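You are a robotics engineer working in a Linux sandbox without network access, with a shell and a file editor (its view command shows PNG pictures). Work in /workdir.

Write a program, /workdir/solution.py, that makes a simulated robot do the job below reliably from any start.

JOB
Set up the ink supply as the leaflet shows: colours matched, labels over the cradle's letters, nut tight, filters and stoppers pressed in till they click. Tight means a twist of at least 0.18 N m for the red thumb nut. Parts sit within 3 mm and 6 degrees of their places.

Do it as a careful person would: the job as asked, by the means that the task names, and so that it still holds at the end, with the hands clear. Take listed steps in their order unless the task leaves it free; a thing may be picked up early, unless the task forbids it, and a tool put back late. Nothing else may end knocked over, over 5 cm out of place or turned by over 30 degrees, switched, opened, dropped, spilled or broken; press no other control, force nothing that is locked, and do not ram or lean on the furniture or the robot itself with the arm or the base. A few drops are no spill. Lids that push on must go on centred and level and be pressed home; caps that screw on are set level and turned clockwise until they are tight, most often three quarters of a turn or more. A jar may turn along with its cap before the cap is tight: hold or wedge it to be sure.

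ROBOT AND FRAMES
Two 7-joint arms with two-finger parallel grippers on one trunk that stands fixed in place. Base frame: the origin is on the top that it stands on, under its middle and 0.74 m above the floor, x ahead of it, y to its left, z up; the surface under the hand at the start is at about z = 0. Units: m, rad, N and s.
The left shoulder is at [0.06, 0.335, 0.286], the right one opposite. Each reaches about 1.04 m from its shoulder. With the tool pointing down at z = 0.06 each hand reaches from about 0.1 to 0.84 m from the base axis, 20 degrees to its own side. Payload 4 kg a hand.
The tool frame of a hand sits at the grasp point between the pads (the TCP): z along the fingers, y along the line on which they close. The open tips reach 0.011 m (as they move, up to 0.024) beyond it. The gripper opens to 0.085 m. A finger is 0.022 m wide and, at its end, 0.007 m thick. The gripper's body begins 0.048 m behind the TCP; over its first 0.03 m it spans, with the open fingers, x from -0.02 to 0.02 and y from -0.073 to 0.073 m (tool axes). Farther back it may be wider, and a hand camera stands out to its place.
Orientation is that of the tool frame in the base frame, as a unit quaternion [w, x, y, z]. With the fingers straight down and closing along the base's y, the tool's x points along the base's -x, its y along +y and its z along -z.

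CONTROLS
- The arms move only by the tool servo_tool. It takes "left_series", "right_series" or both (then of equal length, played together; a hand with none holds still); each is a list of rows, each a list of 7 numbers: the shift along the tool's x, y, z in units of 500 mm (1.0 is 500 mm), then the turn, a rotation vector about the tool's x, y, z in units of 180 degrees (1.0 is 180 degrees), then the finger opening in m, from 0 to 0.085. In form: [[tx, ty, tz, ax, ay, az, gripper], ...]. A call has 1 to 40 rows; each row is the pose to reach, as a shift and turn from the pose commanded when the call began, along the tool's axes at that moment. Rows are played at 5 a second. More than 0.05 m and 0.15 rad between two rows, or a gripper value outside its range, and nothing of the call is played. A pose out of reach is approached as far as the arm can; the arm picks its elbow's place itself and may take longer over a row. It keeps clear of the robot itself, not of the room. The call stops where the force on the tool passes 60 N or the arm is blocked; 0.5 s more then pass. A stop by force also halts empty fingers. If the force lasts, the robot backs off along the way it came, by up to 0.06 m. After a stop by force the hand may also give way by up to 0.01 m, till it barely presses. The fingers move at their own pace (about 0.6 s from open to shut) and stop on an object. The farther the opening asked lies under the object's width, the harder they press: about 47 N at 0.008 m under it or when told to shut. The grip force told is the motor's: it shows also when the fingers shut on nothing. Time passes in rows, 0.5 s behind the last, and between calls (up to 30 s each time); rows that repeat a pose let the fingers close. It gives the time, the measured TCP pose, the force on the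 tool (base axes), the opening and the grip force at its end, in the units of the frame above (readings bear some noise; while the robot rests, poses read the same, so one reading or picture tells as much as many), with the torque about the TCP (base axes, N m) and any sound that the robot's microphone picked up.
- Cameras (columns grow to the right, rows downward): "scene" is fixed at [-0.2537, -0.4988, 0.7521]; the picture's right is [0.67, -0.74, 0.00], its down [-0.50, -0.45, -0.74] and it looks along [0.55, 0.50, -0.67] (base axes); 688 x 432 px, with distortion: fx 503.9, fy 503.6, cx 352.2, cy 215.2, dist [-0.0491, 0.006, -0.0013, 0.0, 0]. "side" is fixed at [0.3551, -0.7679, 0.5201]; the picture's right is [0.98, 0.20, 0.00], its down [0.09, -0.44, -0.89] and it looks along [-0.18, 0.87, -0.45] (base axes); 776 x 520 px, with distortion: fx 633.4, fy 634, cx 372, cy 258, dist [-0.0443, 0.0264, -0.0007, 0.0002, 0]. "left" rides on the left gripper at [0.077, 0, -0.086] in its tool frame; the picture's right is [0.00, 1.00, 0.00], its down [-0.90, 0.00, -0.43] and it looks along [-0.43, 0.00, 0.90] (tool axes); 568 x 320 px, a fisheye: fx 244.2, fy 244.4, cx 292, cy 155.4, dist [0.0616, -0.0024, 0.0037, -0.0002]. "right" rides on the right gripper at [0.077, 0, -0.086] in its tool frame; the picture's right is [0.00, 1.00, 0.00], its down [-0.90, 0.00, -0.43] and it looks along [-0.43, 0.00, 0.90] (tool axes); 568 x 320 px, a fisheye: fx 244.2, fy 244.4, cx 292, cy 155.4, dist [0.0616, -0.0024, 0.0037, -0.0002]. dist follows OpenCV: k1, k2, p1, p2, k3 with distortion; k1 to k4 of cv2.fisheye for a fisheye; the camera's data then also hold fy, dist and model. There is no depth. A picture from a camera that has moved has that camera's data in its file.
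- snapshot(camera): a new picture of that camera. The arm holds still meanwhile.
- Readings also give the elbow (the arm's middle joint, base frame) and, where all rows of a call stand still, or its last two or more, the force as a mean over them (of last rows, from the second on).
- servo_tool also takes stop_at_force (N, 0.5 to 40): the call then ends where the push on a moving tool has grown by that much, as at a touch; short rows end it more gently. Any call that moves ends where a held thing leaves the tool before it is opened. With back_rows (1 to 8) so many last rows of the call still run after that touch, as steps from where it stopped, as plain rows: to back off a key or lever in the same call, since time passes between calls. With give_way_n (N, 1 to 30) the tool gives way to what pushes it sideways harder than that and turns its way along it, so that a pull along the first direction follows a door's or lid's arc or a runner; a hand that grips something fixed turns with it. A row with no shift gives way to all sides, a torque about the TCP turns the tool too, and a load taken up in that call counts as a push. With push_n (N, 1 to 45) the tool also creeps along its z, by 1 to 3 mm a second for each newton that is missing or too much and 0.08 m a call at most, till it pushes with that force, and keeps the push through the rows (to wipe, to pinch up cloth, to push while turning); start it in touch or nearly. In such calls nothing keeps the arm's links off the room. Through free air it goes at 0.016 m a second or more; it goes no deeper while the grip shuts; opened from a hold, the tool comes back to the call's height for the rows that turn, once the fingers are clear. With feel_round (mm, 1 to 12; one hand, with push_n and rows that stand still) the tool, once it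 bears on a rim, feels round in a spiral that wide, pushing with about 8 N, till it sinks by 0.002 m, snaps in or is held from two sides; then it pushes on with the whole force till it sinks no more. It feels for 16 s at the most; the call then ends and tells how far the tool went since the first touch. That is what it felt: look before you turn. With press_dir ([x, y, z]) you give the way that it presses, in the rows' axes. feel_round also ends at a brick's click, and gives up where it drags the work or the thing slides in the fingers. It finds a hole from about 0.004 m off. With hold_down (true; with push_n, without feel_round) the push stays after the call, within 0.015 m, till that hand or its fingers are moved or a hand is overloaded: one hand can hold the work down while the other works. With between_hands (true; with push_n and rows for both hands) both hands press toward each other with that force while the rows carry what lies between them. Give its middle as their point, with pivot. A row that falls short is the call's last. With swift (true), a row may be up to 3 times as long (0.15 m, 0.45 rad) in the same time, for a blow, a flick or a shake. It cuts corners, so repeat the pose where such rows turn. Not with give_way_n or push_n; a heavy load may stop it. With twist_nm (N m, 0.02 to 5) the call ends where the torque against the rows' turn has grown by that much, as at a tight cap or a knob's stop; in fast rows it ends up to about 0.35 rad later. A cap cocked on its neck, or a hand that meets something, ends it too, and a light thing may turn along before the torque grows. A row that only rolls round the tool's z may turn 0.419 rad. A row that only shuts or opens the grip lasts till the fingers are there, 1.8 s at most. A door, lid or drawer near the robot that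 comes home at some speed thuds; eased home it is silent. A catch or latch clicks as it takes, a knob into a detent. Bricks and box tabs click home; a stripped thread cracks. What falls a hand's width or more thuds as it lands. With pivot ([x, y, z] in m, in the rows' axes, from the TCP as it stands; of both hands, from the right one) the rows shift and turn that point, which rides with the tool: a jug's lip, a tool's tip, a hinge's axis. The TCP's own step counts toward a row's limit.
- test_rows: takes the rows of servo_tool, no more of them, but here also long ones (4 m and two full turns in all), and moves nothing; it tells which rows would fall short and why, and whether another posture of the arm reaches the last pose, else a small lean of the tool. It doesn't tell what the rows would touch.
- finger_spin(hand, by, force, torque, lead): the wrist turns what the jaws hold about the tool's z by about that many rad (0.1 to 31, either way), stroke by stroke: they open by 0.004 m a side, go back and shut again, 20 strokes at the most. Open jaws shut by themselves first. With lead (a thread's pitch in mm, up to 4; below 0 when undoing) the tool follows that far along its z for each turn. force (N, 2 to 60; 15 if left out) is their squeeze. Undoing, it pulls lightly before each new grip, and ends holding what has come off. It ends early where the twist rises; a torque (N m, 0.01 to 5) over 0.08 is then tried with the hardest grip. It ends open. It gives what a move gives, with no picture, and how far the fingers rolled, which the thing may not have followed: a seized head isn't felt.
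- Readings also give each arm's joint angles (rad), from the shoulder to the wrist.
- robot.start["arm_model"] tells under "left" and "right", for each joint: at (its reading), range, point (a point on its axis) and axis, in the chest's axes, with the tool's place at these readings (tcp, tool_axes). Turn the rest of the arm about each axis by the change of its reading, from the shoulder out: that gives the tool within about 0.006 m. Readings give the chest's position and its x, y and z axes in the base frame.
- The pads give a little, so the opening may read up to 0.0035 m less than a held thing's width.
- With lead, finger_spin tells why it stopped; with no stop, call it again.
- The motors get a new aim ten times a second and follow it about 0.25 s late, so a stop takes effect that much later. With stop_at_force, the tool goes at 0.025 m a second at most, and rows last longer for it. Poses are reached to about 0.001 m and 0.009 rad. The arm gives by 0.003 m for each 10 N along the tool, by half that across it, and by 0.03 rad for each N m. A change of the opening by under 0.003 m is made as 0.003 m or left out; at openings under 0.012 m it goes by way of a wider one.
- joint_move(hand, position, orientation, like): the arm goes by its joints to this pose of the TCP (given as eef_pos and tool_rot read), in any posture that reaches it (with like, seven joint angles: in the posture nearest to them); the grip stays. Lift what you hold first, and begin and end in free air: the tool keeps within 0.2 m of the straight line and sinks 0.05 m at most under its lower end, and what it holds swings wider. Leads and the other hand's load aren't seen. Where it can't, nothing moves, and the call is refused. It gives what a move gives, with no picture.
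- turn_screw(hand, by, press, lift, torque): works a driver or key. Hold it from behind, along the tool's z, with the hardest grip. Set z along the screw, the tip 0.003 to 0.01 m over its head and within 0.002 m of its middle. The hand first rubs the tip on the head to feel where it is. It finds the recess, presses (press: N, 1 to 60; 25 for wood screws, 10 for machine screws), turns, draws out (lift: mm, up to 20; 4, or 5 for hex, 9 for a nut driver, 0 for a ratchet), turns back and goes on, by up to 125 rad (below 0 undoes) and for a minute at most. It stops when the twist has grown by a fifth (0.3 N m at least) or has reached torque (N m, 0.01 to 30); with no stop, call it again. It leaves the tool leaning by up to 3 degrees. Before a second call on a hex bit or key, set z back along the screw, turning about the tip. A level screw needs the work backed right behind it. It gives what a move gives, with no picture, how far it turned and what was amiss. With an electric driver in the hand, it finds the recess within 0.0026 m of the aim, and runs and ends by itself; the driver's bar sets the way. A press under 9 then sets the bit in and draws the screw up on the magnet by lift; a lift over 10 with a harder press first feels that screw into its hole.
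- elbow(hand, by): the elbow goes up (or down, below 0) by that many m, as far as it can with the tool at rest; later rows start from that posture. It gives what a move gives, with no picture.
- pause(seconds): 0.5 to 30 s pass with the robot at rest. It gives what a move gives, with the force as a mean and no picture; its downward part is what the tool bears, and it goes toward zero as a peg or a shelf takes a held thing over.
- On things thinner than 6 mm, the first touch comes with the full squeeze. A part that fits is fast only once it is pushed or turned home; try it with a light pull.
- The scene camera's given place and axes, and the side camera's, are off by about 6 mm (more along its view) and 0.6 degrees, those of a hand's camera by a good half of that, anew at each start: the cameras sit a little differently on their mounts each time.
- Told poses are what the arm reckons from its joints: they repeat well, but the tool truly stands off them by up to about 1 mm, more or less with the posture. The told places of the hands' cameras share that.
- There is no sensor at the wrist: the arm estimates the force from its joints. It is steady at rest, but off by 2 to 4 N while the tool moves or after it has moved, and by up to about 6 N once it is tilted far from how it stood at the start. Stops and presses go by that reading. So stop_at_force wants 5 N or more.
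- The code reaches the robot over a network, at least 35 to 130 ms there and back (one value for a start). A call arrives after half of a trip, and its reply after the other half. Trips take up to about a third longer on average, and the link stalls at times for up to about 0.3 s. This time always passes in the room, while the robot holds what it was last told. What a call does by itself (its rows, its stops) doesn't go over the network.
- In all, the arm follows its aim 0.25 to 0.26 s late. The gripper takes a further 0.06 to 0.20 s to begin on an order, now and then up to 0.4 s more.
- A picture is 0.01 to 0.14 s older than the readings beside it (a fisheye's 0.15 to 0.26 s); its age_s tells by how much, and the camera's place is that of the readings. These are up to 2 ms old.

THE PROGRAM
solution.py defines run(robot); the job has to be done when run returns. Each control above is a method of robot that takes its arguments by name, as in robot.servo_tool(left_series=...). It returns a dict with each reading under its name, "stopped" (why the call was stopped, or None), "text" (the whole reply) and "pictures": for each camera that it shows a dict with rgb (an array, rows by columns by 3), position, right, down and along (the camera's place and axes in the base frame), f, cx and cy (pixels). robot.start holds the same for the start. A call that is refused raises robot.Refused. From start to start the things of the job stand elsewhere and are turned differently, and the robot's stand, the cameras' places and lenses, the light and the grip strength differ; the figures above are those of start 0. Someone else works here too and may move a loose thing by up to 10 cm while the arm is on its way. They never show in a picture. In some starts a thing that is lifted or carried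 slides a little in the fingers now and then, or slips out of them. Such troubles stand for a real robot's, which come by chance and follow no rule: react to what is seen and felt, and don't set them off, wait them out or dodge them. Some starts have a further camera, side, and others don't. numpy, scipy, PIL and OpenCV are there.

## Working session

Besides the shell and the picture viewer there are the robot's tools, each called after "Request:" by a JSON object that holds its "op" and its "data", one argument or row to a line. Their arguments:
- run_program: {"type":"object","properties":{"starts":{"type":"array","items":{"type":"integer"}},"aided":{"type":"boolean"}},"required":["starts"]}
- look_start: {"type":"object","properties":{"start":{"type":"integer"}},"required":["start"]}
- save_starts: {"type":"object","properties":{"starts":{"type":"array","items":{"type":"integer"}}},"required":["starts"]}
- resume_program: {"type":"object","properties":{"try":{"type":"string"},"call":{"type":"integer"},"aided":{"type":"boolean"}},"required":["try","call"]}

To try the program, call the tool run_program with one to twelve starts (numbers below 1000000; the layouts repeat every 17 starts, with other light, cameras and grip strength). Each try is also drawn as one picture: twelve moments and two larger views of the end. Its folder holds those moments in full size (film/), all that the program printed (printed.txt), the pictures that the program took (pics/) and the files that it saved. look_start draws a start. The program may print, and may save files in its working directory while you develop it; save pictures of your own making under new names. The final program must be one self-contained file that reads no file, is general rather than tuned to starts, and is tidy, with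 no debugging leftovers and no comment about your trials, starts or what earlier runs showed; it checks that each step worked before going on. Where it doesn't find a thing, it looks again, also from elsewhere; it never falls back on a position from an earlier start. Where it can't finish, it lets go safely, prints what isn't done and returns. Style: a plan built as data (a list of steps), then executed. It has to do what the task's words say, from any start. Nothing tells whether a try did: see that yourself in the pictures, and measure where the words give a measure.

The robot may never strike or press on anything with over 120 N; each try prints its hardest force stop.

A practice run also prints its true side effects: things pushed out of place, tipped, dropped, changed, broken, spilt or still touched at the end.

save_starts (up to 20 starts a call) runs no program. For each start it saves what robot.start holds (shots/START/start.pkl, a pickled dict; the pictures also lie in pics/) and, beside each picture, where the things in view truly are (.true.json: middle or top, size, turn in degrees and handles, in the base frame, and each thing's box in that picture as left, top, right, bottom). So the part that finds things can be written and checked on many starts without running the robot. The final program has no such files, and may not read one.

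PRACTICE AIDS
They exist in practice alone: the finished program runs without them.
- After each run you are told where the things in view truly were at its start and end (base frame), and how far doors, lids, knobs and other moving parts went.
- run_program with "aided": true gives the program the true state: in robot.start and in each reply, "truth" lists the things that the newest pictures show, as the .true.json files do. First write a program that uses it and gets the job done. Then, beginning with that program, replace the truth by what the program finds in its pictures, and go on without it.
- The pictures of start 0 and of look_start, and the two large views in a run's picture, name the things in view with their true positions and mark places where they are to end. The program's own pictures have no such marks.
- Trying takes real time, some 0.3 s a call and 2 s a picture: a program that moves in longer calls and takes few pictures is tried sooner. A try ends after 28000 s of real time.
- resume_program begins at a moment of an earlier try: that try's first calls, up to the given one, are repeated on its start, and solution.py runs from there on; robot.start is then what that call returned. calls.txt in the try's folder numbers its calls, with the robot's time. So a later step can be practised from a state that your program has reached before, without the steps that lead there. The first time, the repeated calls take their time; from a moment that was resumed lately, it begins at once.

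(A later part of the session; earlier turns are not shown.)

```bash
cd /workdir && cat src/a_head.py src/b_shapes.py
```

```text
"""Set up the ink supply: tanks, clamp bar, thumb nut, air filters, stoppers."""
import itertools
from collections import Counter
from collections.abc import Callable
from contextlib import contextmanager, suppress
from dataclasses import dataclass, replace
from functools import cached_property, lru_cache

import cv2
import numpy as np
from scipy.linalg import block_diag
from scipy.spatial import ConvexHull
from scipy.spatial.transform import Rotation

MM = 0.001
DEG = np.pi / 180
X, Y, Z = np.eye(3)
HANDS = ("left", "right")


class Trouble(Exception):
    """A move or a look did not go as meant; the step may be tried again."""


# ---------------------------------------------------------------- geometry

def unit(v):
    v = np.asarray(v, float)
    return v / np.maximum(np.linalg.norm(v, axis=-1, keepdims=True), 1e-12)


def turn(rotvec):
    return Rotation.from_rotvec(rotvec).as_matrix()


def rotvec(R):
    return Rotation.from_matrix(R).as_rotvec()


def angle(a, b):
    return float(np.arccos(np.clip(unit(a) @ unit(b), -1, 1)))


def swing(a, b):
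    """The shortest turn that takes direction a to direction b."""
    axis = np.cross(a, b)
    if np.linalg.norm(axis) < 1e-9:
        axis = np.cross(a, X if abs(a[0]) < 0.9 else Y)
    return turn(unit(axis) * angle(a, b))


class Pose:
    """A rigid frame: axes R, origin p.  `a @ b` chains frames, `a(points)` maps points."""

    def __init__(self, R=None, p=(0, 0, 0)):
        self.R = np.eye(3) if R is None else np.array(R, float)
        self.p = np.array(p, float)

    def __matmul__(self, other):
        return Pose(self.R @ other.R, self(other.p))

    def __call__(self, points):
        return np.asarray(points) @ self.R.T + self.p

    def inv(self):
        return Pose(self.R.T, -self.R.T @ self.p)

    def shifted(self, by):
        return Pose(self.R, self.p + by)

    def turned(self, by):
        """Turned about its own origin by a rotation vector of the parent frame."""
        return Pose(turn(by) @ self.R, self.p)

    def gap(self, other):
        return np.linalg.norm(other.p - self.p), np.linalg.norm(rotvec(self.R.T @ other.R))

    @property
    def yaw(self):
        return np.arctan2(self.R[1, 0], self.R[0, 0])


def upright(p, yaw=0.0):
    return Pose(turn(Z * yaw), p)


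def spins(count):
    return [upright((0, 0, 0), 2 * np.pi * k / count) for k in range(count)]


class Solids:
    """Boxes and cylinders (round about their own z), for sight lines and clearances."""

    def __init__(self, R=(), c=(), half=(), round_=()):
        self.R = np.reshape(R, (-1, 3, 3))
        self.c = np.reshape(c, (-1, 3))
        self.half = np.reshape(half, (-1, 3))
        self.round = np.array(round_, bool)

    def __add__(self, other):
        return Solids(np.r_[self.R, other.R], np.r_[self.c, other.c],
                      np.r_[self.half, other.half], np.r_[self.round, other.round])

    def placed(self, pose):
        return Solids(pose.R @ self.R, pose(self.c), self.half, self.round)

    def grown(self, by):
        return Solids(self.R, self.c, self.half + by, self.round)

    def __getitem__(self, keep):
        return Solids(self.R[keep], self.c[keep], self.half[keep], self.round[keep])

    @property
    def tops(self):
        return self.c[:, 2] + (np.abs(self.R[:, 2]) * self.half).sum(1)

    def near(self, point, radius):
        beyond = np.maximum(np.abs(self._local(point)[..., 0]) - self.half.T, 0)
        return self[np.linalg.norm(beyond, axis=0) < radius]

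    def _local(self, points):
        """The points in each solid's own frame, indexed by axis, solid and point."""
        axes = self.R.transpose(2, 0, 1)
        return axes @ np.reshape(points, (-1, 3)).T - (axes * self.c).sum(2, keepdims=True)

    def distance(self, points):
        """Signed distance of each point from the nearest solid."""
        q = np.abs(self._local(points))
        q[0, self.round] = np.sqrt(q[0, self.round] ** 2 + q[1, self.round] ** 2)
        q[1, self.round] = 0
        q -= self.half.T[..., None]
        inside = np.minimum(q.max(0), 0)
        return (np.sqrt((np.maximum(q, 0, out=q) ** 2).sum(0)) + inside).min(0, initial=1)

    def hide(self, eye, points):
        """Which points lie behind a solid, seen from the eye."""
        o, half = self._local(eye), self.half.T[..., None]
        d = self._local(points) - o + 1e-12
        a, b = (-half - o) / d, (half - o) / d
        enter, leave = np.minimum(a, b).max(0), np.maximum(a, b).min(0)
        dd, od = (d[:2] ** 2).sum(0), (o[:2] * d[:2]).sum(0)
        disc = od ** 2 - dd * ((o[:2] ** 2).sum(0) - half[0] ** 2)
        root, ring = np.sqrt(np.maximum(disc, 0)), self.round[:, None]
        enter = np.where(ring, np.maximum(enter, (-od - root) / dd), enter)
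        leave = np.where(ring, np.minimum(leave, (-od + root) / dd), leave)
        return ((enter < leave) & (enter < 1) & (leave > 0)).any(0)

    def skins(self, step, faces=True):
        """For each solid, points spread over its faces, or else only along its edges."""
        out = []
        for R, c, half, ring in zip(self.R, self.c, self.half, self.round):
            counts = np.maximum(np.ceil(2 * half / step).astype(int) + 1, [5 * ring, 5 * ring, 0])
            g = np.stack(np.meshgrid(*[np.linspace(-1, 1, n) for n in counts]), -1).reshape(-1, 3)
            g = g[(np.abs(g) > 0.999).sum(1) >= (1 if faces else 2)]
            if ring:
                g[:, :2] = unit(g[:, :2]) * np.abs(g[:, :2]).max(1, keepdims=True)
            out.append((g * half) @ R.T + c)
        return out

    def skin(self, step, faces=True):
        return np.concatenate(self.skins(step, faces))


def box(xs, ys, zs):
    """A box between the given limits, in millimetres."""
    lim = np.array([xs, ys, zs], float) * MM
    return Solids(np.eye(3), lim.mean(1), np.ptp(lim, axis=1) / 2, [False])


def cylinder(x, y, radius, zs):
    solid = box((x - radius, x + radius), (y - radius, y + radius), zs)
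    return Solids(solid.R, solid.c, solid.half, [True])


def beam(a, b, width, depth, round_=False):
    """A bar from a to b, `width` across along x as far as it can be; in millimetres."""
    a, b = np.array(a, float), np.array(b, float)
    half = np.array([width, depth, np.linalg.norm(b - a)]) / 2
    return Solids(swing(Z, b - a), (a + b) / 2 * MM, half * MM, [round_])


class Shape:
    """A part's solids and the edges that a camera sees on it (built in millimetres)."""

    def __init__(self, step):
        self.step = step
        self.solids = Solids()
        self.points, self.tangents, self.bulges = np.zeros((3, 0, 3))
        self.flanks, self.rounding = [], 0.0

    @cached_property
    def core(self):
        """The solids, shrunk so that all edges lie outside them."""
        return self.solids.grown(-(0.05 + 0.3 * self.rounding) * MM)

    def _add(self, points, tangents, bulge=0.0):
        """A rounded edge is given by the middle of its rounding, and the `bulge` from there to its crest."""
        self.points = np.r_[self.points, points * MM]
        self.tangents = np.r_[self.tangents, np.broadcast_to(unit(tangents), points.shape)]
        self.bulges = np.r_[self.bulges, np.broadcast_to(bulge * MM, points.shape)]

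    def line(self, a, b, bulge=0.0):
        a, b = np.array(a, float), np.array(b, float)
        n = int(np.clip(np.linalg.norm(b - a) / self.step, 1, 40))
        self._add(a + (np.arange(n)[:, None] + 0.75) / (n + 0.5) * (b - a), b - a, bulge)

    def loop(self, corners):
        for a, b in zip(corners, corners[1:] + corners[:1]):
            self.line(a, b)

    def rectangle(self, xs, ys, z):
        self.loop([(xs[i], ys[j], z) for i, j in ((0, 0), (1, 0), (1, 1), (0, 1))])

    def ring(self, x, y, radius, z):
        n = max(16, int(2 * np.pi * radius / self.step))
        t = np.arange(n) * 2 * np.pi / n
        self._add(np.c_[x + radius * np.cos(t), y + radius * np.sin(t), 0 * t + z],
                  np.c_[-np.sin(t), np.cos(t), 0 * t])

    def block(self, xs, ys, zs, foot=True, rounding=0.0):
        self.solids, self.rounding = self.solids + box(xs, ys, zs), max(self.rounding, rounding)
        middle, half = np.mean([xs, ys, zs], 1), np.ptp([xs, ys, zs], axis=1) / 2 - rounding
        for way in np.array(list(itertools.product((-1, 0, 1), repeat=3))):
            if np.abs(way).sum() == 2 and (foot or way[2] >= 0):
                self.line(middle + half * (way - (way == 0)), middle + half * (way + (way == 0)), rounding * unit(way))

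    def lathe(self, profile, x=0.0, y=0.0, rims=None):
        """A turned piece from (radius, z) pairs; `rims` picks those that show as rings."""
        for (r0, z0), (r1, z1) in zip(profile, profile[1:]):
            self.solids += cylinder(x, y, min(r0, r1), (z0, z1))
            n = max(1, int((z1 - z0) / self.step))
            for t in (np.arange(n) + 0.75) / (n + 0.5):
                self.flanks.append([x, y, z0 + t * (z1 - z0), r0 + t * (r1 - r0), (r1 - r0) / (z1 - z0)])
        for k in range(len(profile)) if rims is None else rims:
            self.ring(x, y, *profile[k])

    def edges(self, eye):
        """Points and tangents of all edges, with the outlines of turned pieces from this eye."""
        across = unit(np.cross(eye - self.points, self.tangents))
        radius, share = np.linalg.norm(self.bulges, axis=1, keepdims=True), (across * self.bulges).sum(1, keepdims=True)
        outline = np.abs(share) > 0.7 * radius
        points, tangents = [self.points + np.where(outline, np.sign(share) * radius * across, self.bulges)], [self.tangents]
        if self.flanks:
            f = np.array(self.flanks)
            centre, radius, slope = f[:, :3] * MM, f[:, 3] * MM, f[:, 4]
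            d = eye - centre
            cosine = (radius + slope * d[:, 2]) / np.maximum(np.hypot(d[:, 0], d[:, 1]), 1e-9)
            ok = np.abs(cosine) < 0.9
            for side in (-1, 1):
                t = np.arctan2(d[ok, 1], d[ok, 0]) + side * np.arccos(cosine[ok])
                out = np.c_[np.cos(t), np.sin(t), 0 * t]
                points.append(centre[ok] + radius[ok, None] * out)
                tangents.append(unit(Z + slope[ok, None] * out))
        return np.concatenate(points), np.concatenate(tangents)


# ---------------------------------------------------------------- the kit and the hand (mm)

SLOT_X = {"cyan": -72.3, "magenta": -34.15, "yellow": 34.15, "black": 72.3}
SLOT_FLOOR, CRADLE_TOP, POST_TOP = 12, 44.5, 117
TANK_HEIGHT, PORT_HEIGHT, PORT_Y = 84, 12, 15.7
RACK_TOP, HOLE_Y = 19, (-276, -234, -192, -150)
BOARD_TOP, PITCH = 9 * MM, 1 * MM


def board_shape():
    """The kit board with its rack and the rests for the bar; x runs away from the robot."""
    s = Shape(8)
    s.block((-140, 140), (-310, 310), (0, 9), foot=False)
    s.block((-108, -12), (-296, -130), (9, RACK_TOP), foot=False)
    for y in HOLE_Y:
        s.ring(-30, y, 2.9, RACK_TOP)
        s.ring(-90, y, 4.3, RACK_TOP)
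    for y in (-246, -174):
        s.solids += box((94, 126), (y - 4, y + 4), (9, 18))
    return s


def cradle_shape():
    """Origin under the middle; the letters face -y."""
    s = Shape(3)
    s.block((-105, 105), (-45, 45), (0, 10), foot=False)
    s.block((-98.5, 98.5), (-31.15, 31.15), (10, CRADLE_TOP), foot=False)
    for x in SLOT_X.values():
        s.rectangle((x - 15.7, x + 15.7), (-24.7, 24.7), CRADLE_TOP)
    s.lathe([(6, CRADLE_TOP), (6, 93)], rims=[1])
    s.lathe([(2.9, 93), (2.9, POST_TOP)], rims=[])
    return s


def tank_shape():
    """Origin in the middle of the body; the label and the wide port are at -y."""
    s, top = Shape(2.5), TANK_HEIGHT / 2
    s.block((-15, 15), (-24, 24), (-top, top), rounding=1.1)
    for y, outer, bore in ((-PORT_Y, 6.7, 4.75), (PORT_Y, 5.3, 3.3)):
        s.lathe([(outer, top), (outer, top + PORT_HEIGHT)], y=y, rims=[1])
        s.ring(0, y, bore, top + PORT_HEIGHT)
    s.loop([(x, -24, z) for x, z in ((-12.3, -4.5), (12.3, -4.5), (12.3, 37.5), (-12.3, 37.5))])
    return s


def bar_shape():
    s = Shape(1.2)
    s.block((-90, 90), (-7, 7), (-5, 5))
    for z in (-5, 5):
        s.ring(0, 0, 3.5, z)
    return s


def nut_shape():
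    s = Shape(2)
    s.lathe([(13.6, -8), (13.6, 7.5)], rims=[0])
    s.solids += cylinder(0, 0, 13, (-8, 8))
    for z, radius in itertools.product((-8, 8), (3, 12.9)):
        s.ring(0, 0, radius, z)
    return s


def filter_shape():
    """Origin in the body; the longer, chamfered spigot at -z goes into the tank."""
    s = Shape(1)
    s.lathe([(8, -5), (8, 5)])
    s.lathe([(2.75, 5), (2.75, 11.15)], rims=[1])
    s.lathe([(1.5, -12), (2.75, -10.7), (2.75, -5)], rims=[0])
    return s


def stopper_shape():
    """Origin in the head; the plug is at -z."""
    s = Shape(1)
    s.lathe([(7.1, -6), (7.1, 5.3), (6.4, 6)], rims=[0, 2])
    s.lathe([(2.8, -13), (4, -11.2), (4, -6)], rims=[0])
    return s


def tip_reach(opening):
    """How far the finger tips stand out beyond the TCP (m)."""
    return np.sqrt(0.0564 ** 2 - (opening / 2 - 0.006) ** 2) - 0.032


def finger_solids(opening):
    """The pads with their backing, and the links that carry them, in the tool frame."""
    y, tip = opening / MM / 2, tip_reach(opening) / MM
    knuckle = (0, 66, -66 - 0.62 * y)
    pad = box((-11, 11), (y, y + 7), (tip - 38, tip)) + box((-8, 8), (y + 7, y + 13), (tip - 44, tip - 7))
    links = (box((-14, 14), (y + 2, y + 31), (tip - 58, tip - 42))
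             + beam((0, y + 25, tip - 50), knuckle, 28, 14) + beam((0, 30, -88), knuckle, 18, 14)
             + beam((0, y + 7, tip - 44), (0, 13, -82), 39, 12))
    mirror = upright((0, 0, 0), np.pi)
    return pad + pad.placed(mirror), links + links.placed(mirror)


PALM = box((-16, 16), (-38, 38), (-106, -49))
WRIST = (cylinder(0, 0, 39, (-200, -104)) + cylinder(0, 0, 47, (-350, -200))
         + box((-57, -30), (-14, 14), (-123, -84)) + box((30, 82), (-48, 48), (-168, -138))
         + beam((80, 0, -88), (93, 0, -116), 28, 28) + beam((35, 0, -125), (78, 0, -107), 10, 10))
CAMERA_MOUNT = Pose(Rotation.from_matrix([[0, -0.9031, -0.4294], [1, 0, 0], [0, -0.4294, 0.9031]]).as_matrix(),
                    (0.0768, 0, -0.0858))
```

```bash
cd /workdir && cat src/c_vision.py
```

```text
# ---------------------------------------------------------------- seeing

class Lens:
    """What is learnt about one hand camera: how it sits on its mount, and its colour cast."""

    def __init__(self):
        self.error = np.zeros(6)
        self.gains = None

    @property
    def correction(self):
        return Pose(turn(self.error[3:]), self.error[:3])


class View:
    """One picture of a hand camera."""

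    def __init__(self, picture, lens, opening):
        self.lens, self.opening = lens, opening
        self.rgb = np.asarray(picture["rgb"], np.uint8)
        axes = np.array([picture["right"], picture["down"], picture["along"]]).T
        self.told = Pose(Rotation.from_matrix(axes).as_matrix(), picture["position"])
        self.tool = self.told @ CAMERA_MOUNT.inv()
        self.focal = np.array([picture["f"], picture["fy"]])
        self.centre = np.array([picture["cx"], picture["cy"]])
        self.bend = np.r_[np.asarray(picture["dist"])[3::-1], 1]
        pads, links = finger_solids(opening)
        self.fingers = (pads.grown(0.8 * MM) + (links + PALM).grown(2.5 * MM)).placed(self.tool)
        self.smooth = cv2.GaussianBlur(self.rgb.astype(np.float32), (0, 0), 0.7)
        rough = np.linalg.norm(self.smooth[:, 1:] - self.smooth[:, :-1], axis=2)
        self.grain = float(np.median(rough[:, 100:-100]))
        lit = cv2.blur(self.smooth.max(2), (5, 5)) > 12
        rows, columns = np.indices(lit.shape)
        radius = np.hypot(columns - self.centre[0], rows - self.centre[1])
        self.inside = radius < np.percentile(radius[lit], 99.9) - 8

    @property
    def camera(self):
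        return self.told @ self.lens.correction

    def project(self, points):
        c = self.camera.inv()(points)
        r = np.hypot(c[..., 0], c[..., 1]) + 1e-12
        theta = np.minimum(np.arctan2(r, c[..., 2]), 1.6)
        scale = theta * np.polyval(self.bend, theta ** 2) / r
        return c[..., :2] * scale[..., None] * self.focal + self.centre

    def slopes(self, points, normals):
        """Pixels that each point moves along its normal for a metre along each base axis."""
        uv = self.project(points)
        return np.stack([((self.project(points + 1e-5 * a) - uv) * normals).sum(-1) / 1e-5 for a in (X, Y, Z)], -1)

    def ray(self, uv):
        xy = (np.asarray(uv) - self.centre) / self.focal
        theta = bent = np.linalg.norm(xy) + 1e-12
        for _ in range(8):
            theta = bent / np.polyval(self.bend, theta ** 2)
        return self.camera.R @ np.r_[xy / bent * np.sin(theta), np.cos(theta)]

    def on_level(self, uv, z):
        ray, eye = self.ray(uv), self.camera.p
        return eye + ray * (z - eye[2]) / min(ray[2], -1e-3)

    def pixel_size(self, point):
        return np.linalg.norm(point - self.camera.p) / self.focal[0]

    def sample(self, image, uv):
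        uv = np.asarray(uv, np.float32).reshape(-1, np.shape(uv)[-2], 2)
        return cv2.remap(image.astype(np.float32, copy=False), uv[..., 0], uv[..., 1], cv2.INTER_LINEAR)

    def sees(self, points, screens=None):
        uv = self.project(points)
        size = np.array(self.inside.shape[::-1])
        pixel = np.clip(uv, 0, size - 1).astype(int)
        framed = ((uv > 4) & (uv < size - 5)).all(-1) & self.inside[pixel[:, 1], pixel[:, 0]]
        solids = self.fingers if screens is None else self.fingers + screens
        return framed & ~solids.hide(self.camera.p, points)

    def shadow(self, solids):
        """The pixels that the solids cover."""
        mask = np.zeros(self.inside.shape, np.uint8)
        for points in solids.skins(0.04, faces=False):
            if (self.camera.inv()(points)[:, 2] > 0).any():
                cv2.fillConvexPoly(mask, cv2.convexHull(np.round(self.project(points)).astype(np.int32)), 1)
        return mask > 0

    @cached_property
    def clear(self):
        return self.inside & ~self.shadow(self.fingers)

    @cached_property
    def balanced(self):
        """Colours with the cast taken out, judged by the grey things that fill most of a wide view."""
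        if self.lens.gains is None:
            pixels = self.smooth[self.clear]
            pixels = pixels[pixels.mean(1) > np.median(pixels.mean(1))]
            cast = np.median(pixels / pixels.mean(1, keepdims=True), axis=0)
            self.lens.gains = (1 / cast).astype(np.float32)
        return self.smooth * self.lens.gains

    @lru_cache(64)
    def likeness(self, colour, size=0.0):
        """For each pixel, from 0 to 1, how much it looks like a thing of this colour and at most this size."""
        hue, vivid, bright = cv2.split(cv2.cvtColor(self.balanced, cv2.COLOR_RGB2HSV))
        if colour in HUES:
            middle, spread, low, high = HUES[colour]
            like = (np.abs((hue - middle + 180) % 360 - 180) < spread) & (vivid > low) & (vivid <= high) & (bright > 28)
            return like.astype(np.float32)
        kernel = np.ones((int(size * self.focal[0] / max(self.told.p[2] - 0.02, 0.08)) | 1,) * 2, np.uint8)
        lighter = cv2.morphologyEx(np.log(self.balanced[..., 2] + 8), cv2.MORPH_TOPHAT, kernel)
        white = np.clip((lighter - 0.15) / 0.3, 0, 1) * np.clip((0.32 - vivid) / 0.12, 0, 1)
        if colour == "white":
            return white
        if colour == "cream":       # a little warmer than the greys, far less so than the board
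            red, green, blue = cv2.split(np.log(cv2.GaussianBlur(self.balanced, (0, 0), 0.6) + 2))
            warmth, tint = red - blue, 2 * green - red - blue
            pale = np.clip((0.26 - warmth) / 0.08, 0, 1) * np.clip((0.14 - np.abs(tint - 0.02)) / 0.05, 0, 1)
            warm = np.clip((warmth - 0.025) / 0.025, 0, 1) * (bright > 45)
            return np.maximum(cv2.morphologyEx(warm * pale, cv2.MORPH_OPEN, np.ones((3, 3))), warm * white)
        darker = cv2.morphologyEx(np.log(bright + 8), cv2.MORPH_BLACKHAT, kernel)
        black = np.clip((darker - 0.2 - 0.7 * vivid) / 0.3, 0, 1) * np.clip((0.47 - vivid) / 0.12, 0, 1)
        return np.maximum(black, 0.3 * white)       # black shines

    def plan_view(self, image, z, xs, ys, veil=False):
        """The image laid flat on the level z, rows along x and columns along y; and where that is valid."""
        uv = self.project(np.stack(np.meshgrid(xs, ys, [z], indexing="ij"), -1)[:, :, 0])
        return self.sample(image, uv), self.sample(self.clear & ~np.asarray(veil), uv) > 0.99


# hue and its spread in degrees, least and most saturation
HUES = {"cyan": (197, 16, 0.42, 1), "magenta": (332, 20, 0.33, 1), "yellow": (52, 10, 0.55, 1),
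        "red": (2, 12, 0.48, 1), "brown": (27, 16, 0.2, 0.62)}


def find_edges(view, shape, pose, screens, reach):
    """For each visible edge point of the shape, the nearest colour step across it in the picture."""
    eye = pose.inv()(view.camera.p)
    points, tangents = shape.edges(eye)
    own = shape.core.hide(eye, points + unit(eye - points) * 0.3 * MM)
    keep = ~own & view.sees(pose(points), screens)
    points, tangents = pose(points[keep]), tangents[keep] @ pose.R.T
    if not len(points):
        return points, np.zeros((0, 2)), np.zeros(0), np.zeros(0)
    uv = view.project(points)
    along = unit(view.project(points + 1e-4 * tangents) - uv)
    normals = along[:, ::-1] * [-1, 1]
    steps = np.arange(-reach - 1, reach + 1.01, 0.5)
    line = uv[:, None] + steps[:, None] * normals[:, None]
    profile = sum(view.sample(view.smooth, line + k * along[:, None]) for k in (-0.9, 0, 0.9)) / 3
    rise, steps = np.linalg.norm(profile[:, 2:] - profile[:, :-2], axis=2), steps[1:-1]
    left, here, right = rise[:, :-2], rise[:, 1:-1], rise[:, 2:]
    merit = np.sqrt(here) * np.exp(-(steps[1:-1] / reach) ** 2) * ((here >= left) & (here >= right))
    best = np.arange(len(uv)), merit.argmax(1)
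    bend = np.minimum(left[best] - 2 * here[best] + right[best], -1e-6)
    offsets = steps[1:-1][best[1]] + np.clip(0.25 * (left[best] - right[best]) / bend, -0.5, 0.5)
    strength = np.clip((here[best] - 1.5 * view.grain - 0.5) / (8 + 2 * view.grain), 0, 1) * (merit[best] > 0)
    return points, normals, offsets, strength


@dataclass
class Fit:
    pose: Pose
    support: float      # share of the visible edges that the pictures bear out
    count: int          # how many edge points were visible


def freedom(shift, tilt, axes=np.eye(3)):
    """How firmly a fit is tied to its first guess: leeway in mm and degrees along the given axes."""
    leeway = np.r_[np.broadcast_to(shift, 3) * MM, np.broadcast_to(tilt, 3) * DEG]
    frame = np.kron(np.eye(2), axes)
    return frame @ np.diag(leeway ** -2.0) @ frame.T


def robust_step(rows, offsets, strength, scale, stiffness, drift):
    """Least squares with outliers played down, and a spring back to the first guess."""
    step = np.zeros(rows.shape[1])
    for width in (2 * scale, scale, scale, scale):
        weight = strength / (1 + ((offsets - rows @ step) / width) ** 2) ** 2 / 0.6 ** 2
        weighted = rows.T * weight
        step = np.linalg.solve(weighted @ rows + stiffness, weighted @ offsets - stiffness @ drift)
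    return step


def refine(shape, guess, views, stiffness, screens=None, reaches=(5, 3.5, 2.5, 2, 2), start=None):
    """Move the shape until its edges lie on the edges in the pictures, which may make it seem a little large or small."""
    pose, stiffness = start or guess, block_diag(stiffness, (0.06 * MM) ** -2)
    for reach in reaches:
        rows, offsets, strengths = [], [], []
        for view in views:
            points, normals, offset, strength = find_edges(view, shape, pose, screens, reach)
            slope = view.slopes(points, normals)
            rows.append(np.c_[slope, np.cross(points - pose.p, slope), (unit(points - pose.p) * slope).sum(1)])
            offsets.append(offset)
            strengths.append(strength)
        rows, offsets, strengths = map(np.concatenate, (rows, offsets, strengths))
        drift = np.r_[pose.p - guess.p, rotvec(pose.R @ guess.R.T), 0]
        step = robust_step(rows, offsets, strengths, 0.35 * reach, stiffness, drift)
        pose = pose.shifted(step[:3]).turned(step[3:6])
    borne_out = np.sqrt(strengths) * np.exp(-((offsets - rows @ step) / 0.8) ** 2)
    return Fit(pose, float(borne_out.sum() / (len(offsets) + 5)), len(offsets))


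def refine_round(spread, shape, guess, *how):
    """The fit from the guess; if that is weak, a clearly better one from `spread` away may take its place."""
    fit = refine(shape, guess, *how)
    if fit.support > 0.6 or fit.count < 60:
        return fit
    other = max((refine(shape, guess.shifted(spread * spin(X)), *how) for spin in spins(6)), key=lambda f: f.support)
    return other if other.support > 1.15 * fit.support else fit


def calibrate(lens, views, things):
    """Find how the camera sits on its mount from views of things that stand still on the table.

    `things` lists (shape, pose, screens); the improved poses are returned.  The unknowns are the
    mount's error, each thing's shift and turn, and the arm's own small error in each view."""
    stiffness = block_diag(freedom(3, 0.4), *[freedom((30, 30, 0.3), (0.03, 0.03, 5))] * len(things),
                           *[freedom(0.5, 0.07)] * len(views))
    state = np.r_[lens.error, np.zeros(len(stiffness) - 6)].reshape(-1, 6)
    for reach in (8, 6, 4, 3, 8, 6, 4, 3, 5, 3, 2, 2):
        rows, offsets, strengths = [], [], []
        for (k, (shape, pose, screens)), (v, view) in itertools.product(enumerate(things, 1), enumerate(views, 1)):
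            lens.error = state[0] + state[-v]
            pose = pose.shifted(state[k, :3]).turned(state[k, 3:])
            points, normals, offset, strength = find_edges(view, shape, pose, screens, reach)
            slope = view.slopes(points, normals)
            row = np.zeros((len(points), *state.shape))
            row[:, 0] = row[:, -v] = -np.c_[slope @ view.told.R, np.cross(points - view.camera.p, slope) @ view.told.R]
            row[:, k] = np.c_[slope, np.cross(points - pose.p, slope)]
            rows.append(row.reshape(len(points), state.size))
            offsets.append(offset)
            strengths.append(strength)
        step = robust_step(*map(np.concatenate, (rows, offsets, strengths)), 0.35 * reach, stiffness, state.ravel())
        state = state + step.reshape(-1, 6)
    lens.error = state[0]
    return [pose.shifted(s[:3]).turned(s[3:]) for (_, pose, _), s in zip(things, state[1:])]


def in_front(view, screens, point):
    """The pixels that are hidden by what stands nearer to the camera than the point."""
    eye = view.camera.p
    return view.shadow(screens.near(eye, np.linalg.norm(point - eye)).grown(1.5 * MM)) | ~view.clear


def silhouettes(shape, attitudes, point, slack, floors, evidence):
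    """Poses near the point and on one of the floors, best first, whose silhouettes cover the most evidence.

    `evidence` pairs each view with an image that is above zero on the thing and below zero beside it."""
    skins = [skin[ConvexHull(skin).vertices] for skin in shape.solids.skins(1, faces=False)]
    points, cuts = np.concatenate(skins), np.cumsum([len(skin) for skin in skins])[:-1]
    radius = np.linalg.norm(points, axis=1).max()
    step, turned = min(radius / 10, 0.003), points @ attitudes.transpose(0, 2, 1)
    across = np.arange(-slack, slack, step)
    shifts = np.stack(np.meshgrid(across, across, floors), -1).reshape(-1, 3)
    origins = np.c_[np.tile(point[:2], (len(turned), 1)), -turned[..., 2].min(1)]
    scores = np.zeros((len(turned), len(shifts)), np.float32)
    for view, image in evidence:
        size, centre = view.pixel_size(point), view.project(point)
        zoom = min(1.0, 22 * size / radius)
        half, leeway = int(1.3 * radius / size * zoom) + 1, int((1.5 * slack + 0.5 * radius) / size * zoom) + 1
        window = np.c_[zoom * np.eye(2), half + leeway - zoom * centre]
        patch = cv2.warpAffine(cv2.GaussianBlur(image, (0, 0), 0.4 / zoom), window, (2 * (half + leeway) + 1,) * 2)
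        moved = view.project(shifts + point - shifts.mean(0)) - centre
        for score, corners, origin in zip(scores, turned, origins + shifts.mean(0)):
            middle, stencil = view.project(origin), np.zeros((2 * half + 1,) * 2, np.uint8)
            outline = np.round(16 * ((view.project(corners + origin) - middle) * zoom + half)).astype(np.int32)
            for piece in np.split(outline, cuts):
                cv2.fillConvexPoly(stencil, cv2.convexHull(piece), 1, shift=4)
            match = cv2.matchTemplate(patch, stencil.astype(np.float32), cv2.TM_CCORR) * (size / zoom) ** 2
            score += view.sample(match, ((moved + middle - centre) * zoom + leeway).reshape(len(across), -1, 2)).ravel()
    return [Pose(attitudes[k], origins[k] + shifts[scores[k].argmax()]) for k in np.argsort(-scores.max(1))]


def coverage(shape, pose, evidence):
    """How well the silhouette parts the thing's colour from its surroundings: 1 at best, 0 by chance."""
    inner, outer = [], []
    for view, image in evidence:
        covered, ringed = (view.shadow(shape.solids.grown(by).placed(pose)) for by in (-0.3 * MM, 3.5 * MM))
        inner.append(image[covered & (image != 0)])
        outer.append(image[ringed & ~covered & (image != 0)])
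    inner, outer = np.concatenate(inner), np.concatenate(outer)
    return float(inner.mean() - outer.mean()) if len(inner) > 10 and len(outer) > 10 else 0.0


def find_board(views):
    """The kit board: a brown oblong of known size with no brown round it."""
    cell = 0.005
    xs, ys = np.arange(-0.1, 0.9, cell), np.arange(-1.1, 1.1, cell)
    flat = [view.plan_view(view.likeness("brown"), BOARD_TOP, xs, ys) for view in views]
    seen = sum(valid.astype(np.float32) for _, valid in flat)
    brown = (sum(image * valid for image, valid in flat) / np.maximum(seen, 1) - 0.35) * (seen > 0)
    inner, outer = (cv2.boxFilter(brown.astype(np.float32), -1, (int(0.62 / cell) + k, int(0.28 / cell) + k),
                                  normalize=False) for k in (0, 16))
    merit = 3 * inner - 2 * outer
    i, j = np.unravel_index(merit.argmax(), merit.shape)
    fit = max((refine(BOARD, upright((xs[i] + dx, ys[j] + dy, 0)), views, freedom((20, 20, 0.1), (0.02, 0.02, 1)), TRUNK,
                      (8, 6, 4, 3, 2, 2)) for dx, dy in itertools.product((0, 0.01, -0.01), repeat=2)),
              key=lambda fit: fit.support)
    return fit if inner[i, j] > 0.15 * 0.62 * 0.28 / cell ** 2 and fit.support > 0.2 else None


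def cradle_guesses(views, board):
    """Poses at which the empty cradle's top, light with four dark slots, matches the views."""
    cell = 0.002
    xs, ys = board.p[0] + np.arange(-0.32, 0.32, cell), board.p[1] + np.arange(-0.45, 0.45, cell)
    flat = [view.plan_view(np.log(view.balanced.min(2) + 10), BOARD_TOP + CRADLE_TOP * MM, xs, ys) for view in views]
    grid = np.stack(np.meshgrid(*[np.arange(-54, 55) * cell / MM] * 2, indexing="ij"), -1)
    found = []
    for yaw in np.arange(0, 180, 4) * DEG:
        x, y = np.abs(np.moveaxis(grid @ turn(Z * yaw)[:2, :2], -1, 0))
        slots = (y < 24.7) & (np.minimum(np.abs(x - SLOT_X["yellow"]), np.abs(x - SLOT_X["black"])) < 15.7)
        top = (x < 98.5) & (y < 31.15) & ~slots
        rim = (x < 104) & (y < 36) & ~top & ~slots
        pattern = (top / top.sum() - 0.7 * slots / slots.sum() - 0.3 * rim / rim.sum()).astype(np.float32)
        merit = np.max([cv2.filter2D(image, -1, pattern)
                        - 5 * cv2.filter2D((~valid).astype(np.float32), -1, np.abs(pattern))
                        for image, valid in flat], 0)
        i, j = np.unravel_index(merit.argmax(), merit.shape)
        found.append((merit[i, j], upright((xs[i], ys[j], BOARD_TOP), yaw)))
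    return [pose for _, pose in sorted(found, key=lambda item: -item[0])[:5]]


def letter_votes(cradle, views):
    """How much of the cradle's cyan, magenta and yellow squares shows where this pose has them."""
    votes = 0.0
    for view, colour in itertools.product(views, ("cyan", "magenta", "yellow")):
        square = [(SLOT_X[colour] + x, -31.3, z) for x in (-11, -6, 0, 6, 11) for z in (19, 24, 30, 36, 40)]
        points = cradle(np.array(square) * MM)
        facing = -unit(view.camera.p - points[12]) @ cradle.R[:, 1] > 0.15
        votes += facing * (view.sample(view.likeness(colour), view.project(points))[0] * view.sees(points)).mean()
    return votes


def label_votes(tank, views, screens):
    """Above zero where the pictures show the label on the side where this pose has it, or none on the other."""
    votes = 0.0
    for view, side in itertools.product(views, (-1, 1)):
        label, plain = (tank(np.array([(x, 24.1 * side, z) for x in (-9.5, 9.5) for z in zs]) * MM)
                        for zs in ((0, 8, 16, 24, 32), (-7, -8, -11, -14)))
        facing = side * unit(view.camera.p - label[2]) @ tank.R[:, 1]
        seen = [view.sample(view.balanced, view.project(p))[0].min(1)[view.sees(p, screens)] for p in (label, plain)]
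        if facing > 0.1 and min(map(len, seen)) >= 3:
            paler = np.log((np.median(seen[0]) + 8) / (np.median(seen[1]) + 8))
            votes -= side * min(3 * facing, 1) * np.clip((paler - 0.4) / 0.3, -1, 1)
    return votes


BOARD, CRADLE = board_shape(), cradle_shape()
```

```bash
cd /workdir && cat src/d_arm.py src/e_bench.py
```

```text
# ---------------------------------------------------------------- the arms

OPEN = 0.085
DOWN = np.diag([-1.0, 1.0, -1.0])


def zyz(R):
    """Both ways of making up each turn from turns about z, y and z."""
    first, last = np.arctan2(R[:, 1, 2], R[:, 0, 2]), np.arctan2(R[:, 2, 1], -R[:, 2, 0])
    middle = np.arccos(np.clip(R[:, 2, 2], -1, 1))
    return np.c_[first, middle, last], np.c_[first + np.pi, -middle, last + np.pi]


def between(a, b, share):
    return Pose(a.R @ turn(share * rotvec(a.R.T @ b.R)), a.p + share * (b.p - a.p))


class Chain:
    """The joints of one arm."""

    def __init__(self, start, hand):
        model = start["arm_model"][hand]
        chest = Pose(np.array(start["chest axes"]).T, start["chest position"])
        self.at, self.limits = np.array(model["at"]), np.array(model["range"]).T
        self.points, self.axes = chest(model["point"]), unit(np.array(model["axis"]) @ chest.R.T)
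        self.tool = chest @ Pose(Rotation.from_matrix(np.array(model["tool_axes"]).T).as_matrix(), model["tcp"])
        points, axes, self.raised = self.place(np.zeros(7))
        self.signs = np.sign([axis @ (Z, Y)[j % 2] for j, axis in enumerate(axes)])
        self.shoulder = np.r_[points[0, :2], points[1, 2]]
        self.lengths = np.diff(np.r_[points[1::2, 2], self.raised.p[2]])

    def place(self, q):
        """The joints' places and axes and the tool's pose at these joint angles."""
        frame, points, axes = Pose(), [], []
        for point, axis, R in zip(self.points, self.axes, turn(self.axes * (q - self.at)[:, None])):
            points.append(frame(point))
            axes.append(frame.R @ axis)
            frame = frame @ Pose(R, point - R @ point)
        return np.array(points), np.array(axes), frame @ self.tool

    def postures(self, pose):
        """Joint angles, near enough for planning, that reach the pose with the elbow up; and their strain."""
        upper, fore, hand = self.lengths
        span = pose.p - hand * pose.R[:, 2] - self.shoulder
        reach, ahead = np.linalg.norm(span), unit(span)
        if not upper - fore + 0.05 < reach < upper + fore - 0.03:
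            return np.zeros((0, 7)), np.zeros(0)
        swivel = np.linspace(-0.9, 0.9, 19)
        lift = np.arccos((upper ** 2 + reach ** 2 - fore ** 2) / (2 * upper * reach))
        bend = np.arccos((reach ** 2 - upper ** 2 - fore ** 2) / (2 * upper * fore))
        side = unit(np.cross(Z, ahead))
        R = turn(swivel[:, None] * ahead) @ np.c_[np.cross(side, ahead), side, ahead] @ turn(-lift * Y)
        wrists = zyz((R @ turn(bend * Y)).transpose(0, 2, 1) @ pose.R @ self.raised.R.T)
        q = np.concatenate([np.c_[a, 0 * swivel + bend, b] for a in zyz(R) for b in wrists])
        q = (q * self.signs + np.pi) % (2 * np.pi) - np.pi
        slack = np.minimum(q - self.limits[0], self.limits[1] - q)
        slack[:, 5] = np.minimum(slack[:, 5], np.abs(q[:, 5]))
        strain = 1.5 * np.tile(swivel, 4) ** 2 + 12 * (np.maximum(0.5 - slack, 0) ** 2).sum(1) + 0.1 * q[:, 2] ** 2
        strain += 4 * max(1.2 - bend, 0) ** 2 + 5 * (q[:, 5] < 0)       # bending the wrist over swings the hand wide
        keep = (slack > (0.15, 0.15, 0.15, 0.045, 0.15, 0.15, 0.15)).all(1)
        return q[keep], strain[keep]

    def follow(self, q, a, b):
        """The joint angles with which a straight move from a to b would end, or None if it cannot be made."""
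        distance, turning = a.gap(b)
        for share in np.linspace(0, 1, 2 + int(max(distance / 0.05, turning / 0.15)))[1:]:
            options, strain = self.postures(between(a, b, share))
            jumps = np.linalg.norm(options - q, axis=1)
            if not len(options) or jumps.min() > 0.6:
                return None
            q = options[np.argmin(jumps + 0.1 * strain)]
        return q

    def stages(self, a, b):
        """The stops that cut a sweep from joint angles a to b into legs on which the tool goes nearly straight."""
        tools = np.array([self.place(q)[2].p for q in np.linspace(a, b, 9)])
        way, offsets = unit(tools[-1] - tools[0]), tools - tools[0]
        straying = np.linalg.norm(offsets - np.outer(offsets @ way, way), axis=1).max()
        if straying < 0.16 and min(tools[0, 2], tools[-1, 2]) - tools[:, 2].min() < 0.035:
            return []
        middle = (a + b) / 2
        return self.stages(a, middle) + [(self.place(middle)[2], middle)] + self.stages(middle, b)

    def limbs(self, q):
        """Solids round the whole arm at these joint angles."""
        points, _, tool = self.place(q)
        corners = np.array([self.shoulder * [1, 1, 0], self.shoulder, points[3], points[5], tool.p]) / MM
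        return sum((beam(a, b, 120, 120, True).grown([0, 0, 0.03]) for a, b in zip(corners, corners[1:])), Solids())


class Link:
    """The line to the robot, with its newest readings and the number of clicks heard so far."""

    def __init__(self, robot):
        self.robot, self.readings, self.clicks = robot, robot.start, 0

    def call(self, control, **arguments):
        try:
            self.readings = getattr(self.robot, control)(**arguments)
        except self.robot.Refused as refusal:
            raise Trouble(f"{control} was refused: {refusal}") from None
        self.clicks += any(word in (self.readings.get("heard") or "") for word in ("snap", "click"))
        return self.readings


class Arm:
    """One arm with its hand and camera."""

    def __init__(self, link, hand):
        self.link, self.hand = link, hand
        self.chain, self.lens = Chain(link.readings, hand), Lens()
        self.opening = OPEN
        self.load = None        # the part in the fingers
        self.hold = None        # its pose in the tool frame
        self.grasp = None       # the grip in which it was taken

    def read(self, name):
        return np.array(self.link.readings[f"{self.hand}_{name}"])

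    @property
    def pose(self):
        return Pose(Rotation.from_quat(np.roll(self.read("tool_rot"), -1)).as_matrix(), self.read("eef_pos"))

    @property
    def joints(self):
        return self.read("joint angles")

    @property
    def force(self):
        return self.read("ft_force")

    @property
    def width(self):
        return float(self.read("gripper_width"))

    @property
    def holds(self):
        """Whether the fingers stand as they would round their load."""
        return self.load is not None and -0.0055 - self.grasp.give < self.width - self.grasp.width < 0.003

    def body(self, opening):
        """The hand at this opening, unless it has a load."""
        return hand_body(self.width if self.load else opening, self.load, self.hold)

    @property
    def load_pose(self):
        return self.pose @ self.hold

    def glide(self, target, opening=None, stride=0.04, rest=0, **options):
        """A straight move; `rest` adds rows that stand still at the end."""
        self.opening = self.opening if opening is None else float(np.clip(opening, 0, OPEN))
        move = self.pose.inv() @ target
        shift, turning = move.p, rotvec(move.R)
        count = int(np.clip(max(np.linalg.norm(shift) / stride, np.linalg.norm(turning) / 0.14), 0, 39 - rest)) + 1
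        shares = np.minimum(np.arange(1, count + rest + 1) / count, 1)
        rows = [[*(share * shift / 0.5).tolist(), *(share * turning / np.pi).tolist(), self.opening] for share in shares]
        return self.link.call("servo_tool", **{f"{self.hand}_series": rows}, **options)

    def shift(self, by, **options):
        return self.glide(self.pose.shifted(by), **options)

    def grip(self, opening, rest=1):
        return self.glide(self.pose, opening, rest=rest)

    def sweep(self, target, posture):
        """A move by the joints, through free air."""
        quaternion = np.roll(Rotation.from_matrix(target.R).as_quat(), 1)
        return self.link.call("joint_move", hand=self.hand, position=target.p.tolist(),
                              orientation=quaternion.tolist(), like=posture.tolist())

    def spin(self, by, torque):
        """Turn the nut, stroke by stroke; the fingers end open."""
        reply = self.link.call("finger_spin", hand=self.hand, by=by, torque=torque, lead=float(np.sign(by)) * PITCH / MM)
        self.opening = min(self.width, OPEN)
        return reply

    def look(self):
        picture = self.link.robot.snapshot(camera=self.hand)["pictures"][self.hand]
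        return View(picture, self.lens, min(self.width, OPEN))

# ---------------------------------------------------------------- what stands where

def attitudes(count, *tips):
    """Each of the turns (about x and y, in degrees) by which a part may be tipped, at so many headings."""
    tipped = Rotation.from_euler("xy", tips, degrees=True).as_matrix()
    return np.array([spin.R @ R for R in tipped for spin in spins(count)])


@dataclass(eq=False)
class Kind:
    """One sort of part.  Lengths are in metres along its own z, from its origin."""
    shape: Shape
    attitudes: np.ndarray   # how it may be found lying
    twins: list             # the moves that leave it looking nearly the same
    size: float             # a width that no straight-sided patch of it exceeds
    slack: float            # how far from its middle it may be spotted
    foot: float             # its lower end
    depth: float            # how far it goes in, from the first touch to its seat
    proud: float            # how far short of its seat it may stop once it has found the way in
    radius: float = 0.0     # of the piece that the fingers take, if it is round
    half: float = 0.0       # half the length of that piece

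    @property
    def round(self):
        return self.radius > 0

    def height(self, R):
        """How high its origin is over what it stands or lies flat on; a standing plug has its spigot in a hole."""
        if self.round:
            return self.half if abs(R[2, 2]) > 0.8 else self.radius
        return -(shape_body(self.shape).points @ R[2]).min()


HALF_TURN, OVERTURN = Pose(turn(np.pi * Z)), Pose(turn(np.pi * X))
PLUG_ATTITUDES = np.r_[attitudes(1, (0, 0), (0, 180)), attitudes(18, (0, 47), (0, 68), (0, 90), (0, 112), (0, 131))]
TANK_ATTITUDES = attitudes(24, (0, 0), (0, 30), (0, 60), (0, 90), (30, 0), (60, 0), (90, 0))
TANK = Kind(tank_shape(), TANK_ATTITUDES, [HALF_TURN], 0.1, 0.03,
            -42 * MM, (CRADLE_TOP - SLOT_FLOOR) * MM, 4 * MM)
BAR = Kind(bar_shape(), attitudes(60, (0, 0), (90, 0), (0, 15), (0, 32)),
           [Pose(p=x * MM * X) for x in range(-42, 43, 6) if x], 0.03, 0.085, -5 * MM, 20 * MM, 9 * MM)
NUT = Kind(nut_shape(), np.r_[attitudes(1, (0, 0)), attitudes(12, (0, 25), (0, 60), (0, 90))], [], 0.04, 0.012,
           -8 * MM, 10 * MM, 8.2 * MM, 13.7 * MM, 8 * MM)
FILTER = Kind(filter_shape(), PLUG_ATTITUDES, [OVERTURN], 0.026, 0.01, -12 * MM, 7 * MM, 4.5 * MM, 8 * MM, 5 * MM)
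STOPPER = Kind(stopper_shape(), PLUG_ATTITUDES, [], 0.026, 0.01, -13 * MM, 7 * MM, 4.5 * MM, 7.1 * MM, 6 * MM)
PLUGS = (FILTER, STOPPER)


def lies(pose):
    return abs(pose.R[2, 2]) < 0.8


@dataclass(eq=False)
class Part:
    name: str
    kind: Kind
    colour: str
    seat: Pose              # where it belongs, in the frame of its base
    base: "Part" = None     # the tank that it goes into; None stands for the cradle
    pose: Pose = None       # where it was last seen; None while it is lost or carried
    offered: bool = False   # whether it has been brought to its seat yet
    fitted: bool = False

    @property
    def middle(self):
        points = shape_body(self.kind.shape).points
        return self.pose((points.max(0) + points.min(0)) / 2)


def kit():
    """The parts in the order of the leaflet."""
    def at(x, y, z):
        return upright(np.array([x, y, z]) * MM)

    top = SLOT_FLOOR + TANK_HEIGHT
    tanks = [Part(f"{colour} tank", TANK, colour, at(SLOT_X[colour], 0, top - 42))
             for colour in ("black", "cyan", "yellow", "magenta")]
    clamp = [Part("clamp bar", BAR, "white", at(0, 0, top + 6)), Part("thumb nut", NUT, "red", at(0, 0, top + 19))]
    filters = [Part(f"filter of the {tank.name}", FILTER, "cream", at(0, PORT_Y, 59), tank) for tank in tanks]
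    stoppers = [Part(f"{tank.colour} stopper", STOPPER, tank.colour, at(0, -PORT_Y, 60), tank) for tank in tanks]
    return tanks + clamp + filters + stoppers


class Body:
    """Solids together with points on them, so that gaps can be measured from either side."""

    def __init__(self, solids, points):
        self.solids, self.points = solids, points

    def __add__(self, other):
        return Body(self.solids + other.solids, np.r_[self.points, other.points])

    def placed(self, pose):
        return Body(self.solids.placed(pose), pose(self.points))

    def gap(self, other):
        """The least distance from a smaller body, as far as it is under a few centimetres."""
        low, high = other.points.min(0) - 0.04, other.points.max(0) + 0.04
        points = self.points[((self.points > low) & (self.points < high)).all(1)]
        near = self.solids.near((low + high) / 2, np.linalg.norm(high - low) / 2)
        return min(near.distance(other.points).min(), other.solids.distance(points).min(initial=1))


def body(solids, step=0.008, faces=False):
    return Body(solids, solids.skin(step, faces))


@lru_cache(None)
def shape_body(shape):
    return body(shape.solids, 0.012)


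@lru_cache(None)
def finger_body(opening_mm):
    pads, links = finger_solids(opening_mm * MM)
    return body(pads, 0.006) + body((links + PALM).grown(2 * MM), 0.02)


WRIST_BODY = body(WRIST.grown(8 * MM), 0.035, faces=True)
TRUNK = (cylinder(0, 0, 70, (0, 80)) + box((-130, 90), (-40, 40), (70, 125)) + beam((0, 0, 115), (-100, 0, 550), 60, 60, True)
         + cylinder(60, 330, 58, (0, 450)) + cylinder(60, -330, 58, (0, 450)))
TABLE = box((-1000, 1500), (-1500, 1500), (-500, 0))
# What shares the table with the board, from the board's middle: two trays, the leaflet's stand, the walls.
NEIGHBOURS = (box((-155, 110), (384, 410), (0, 72)) + box((-155, 110), (410, 710), (0, 125))
              + box((-175, 95), (-790, -468), (0, 110))
              + box((145, 400), (-340, 340), (0, 10)) + beam((245, 0, -70), (460, 0, 225), 236, 680)
              + box((390, 600), (-1500, 1500), (0, 1500)) + box((-1000, 600), (-1200, -980), (0, 1500)))


class Bench:
    """The kit on the table, as far as it has been seen."""

    def __init__(self):
        self.board = None
        self.cradle = None
        self.parts = kit()

    def things(self, but=None):
        """The shape and pose of everything of the kit that has been found."""
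        found = [(BOARD, self.board), (CRADLE, self.cradle)]
        found += [(part.kind.shape, part.pose) for part in self.parts if part is not but]
        return [(shape, pose) for shape, pose in found if pose is not None]

    def room(self, visit=None):
        """What stands round the board.  Its bounds are generous, so they give way where a part is to be fetched."""
        if self.board is None:
            return TRUNK
        neighbours = NEIGHBOURS.placed(upright(self.board.p))
        if visit is not None:
            neighbours = neighbours.grown(-np.clip(0.03 - neighbours.distance([visit])[0], 0, 0.04))
        return TRUNK + neighbours[neighbours.half.min(1) > 0]

    def screens(self, but=None, cradle=True):
        """What may hide an edge from a camera."""
        solids = [shape.solids.placed(pose) for shape, pose in self.things(but)[1:] if cradle or shape is not CRADLE]
        return sum(solids, TRUNK)

    def lookalikes(self, part):
        """The other parts of the same colour, as far as they have been found."""
        others = [other for other in self.parts if other is not part and other.colour == part.colour and other.pose]
        return sum((other.kind.shape.solids.placed(other.pose) for other in others), Solids()).grown(1.5 * MM)

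    def obstacles(self, but=None, visit=None):
        fixed = Body(TABLE + self.room(visit), TRUNK.skin(0.03, faces=False))
        return sum((shape_body(shape).placed(pose) for shape, pose in self.things(but)), fixed)

    def base_of(self, part):
        return self.cradle if part.base is None else part.base.pose

    def place_of(self, part):
        """Where the part belongs now."""
        return self.base_of(part) @ part.seat

    def sits(self, part, proud):
        """Whether the part is seen in its seat, the right way round and at most so far short of home."""
        off = self.place_of(part).inv() @ part.pose
        axes = np.diag(off.R) if part.kind in (TANK, STOPPER) else np.abs(np.diag(off.R))
        straight = axes[2] > np.cos(0.22) if part.kind.round else axes.min() > np.cos(0.25 if part.kind is BAR else 0.1)
        return straight and np.linalg.norm(off.p[:2]) < 3.5 * MM and -4 * MM < off.p[2] < proud

    def move_cradle(self, pose):
        """Note the cradle's new place on the board; what is fitted to it goes along."""
        pose = upright((*pose.p[:2], BOARD_TOP), pose.yaw)
        for part in self.parts:
            if part.fitted:
                part.pose = pose @ self.cradle.inv() @ part.pose
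        self.cradle = pose

    def levels(self, point):
        """The heights of the table, and of the board, rack or rests, at or next to a point."""
        solids = BOARD.solids.placed(self.board).near((*point[:2], BOARD_TOP), 0.04)
        well_on_board = (np.abs(self.board.inv()(point)) < BOARD.solids.half[0] - 0.025)[:2].all()
        return np.r_[[] if well_on_board else 0, solids.tops]
```

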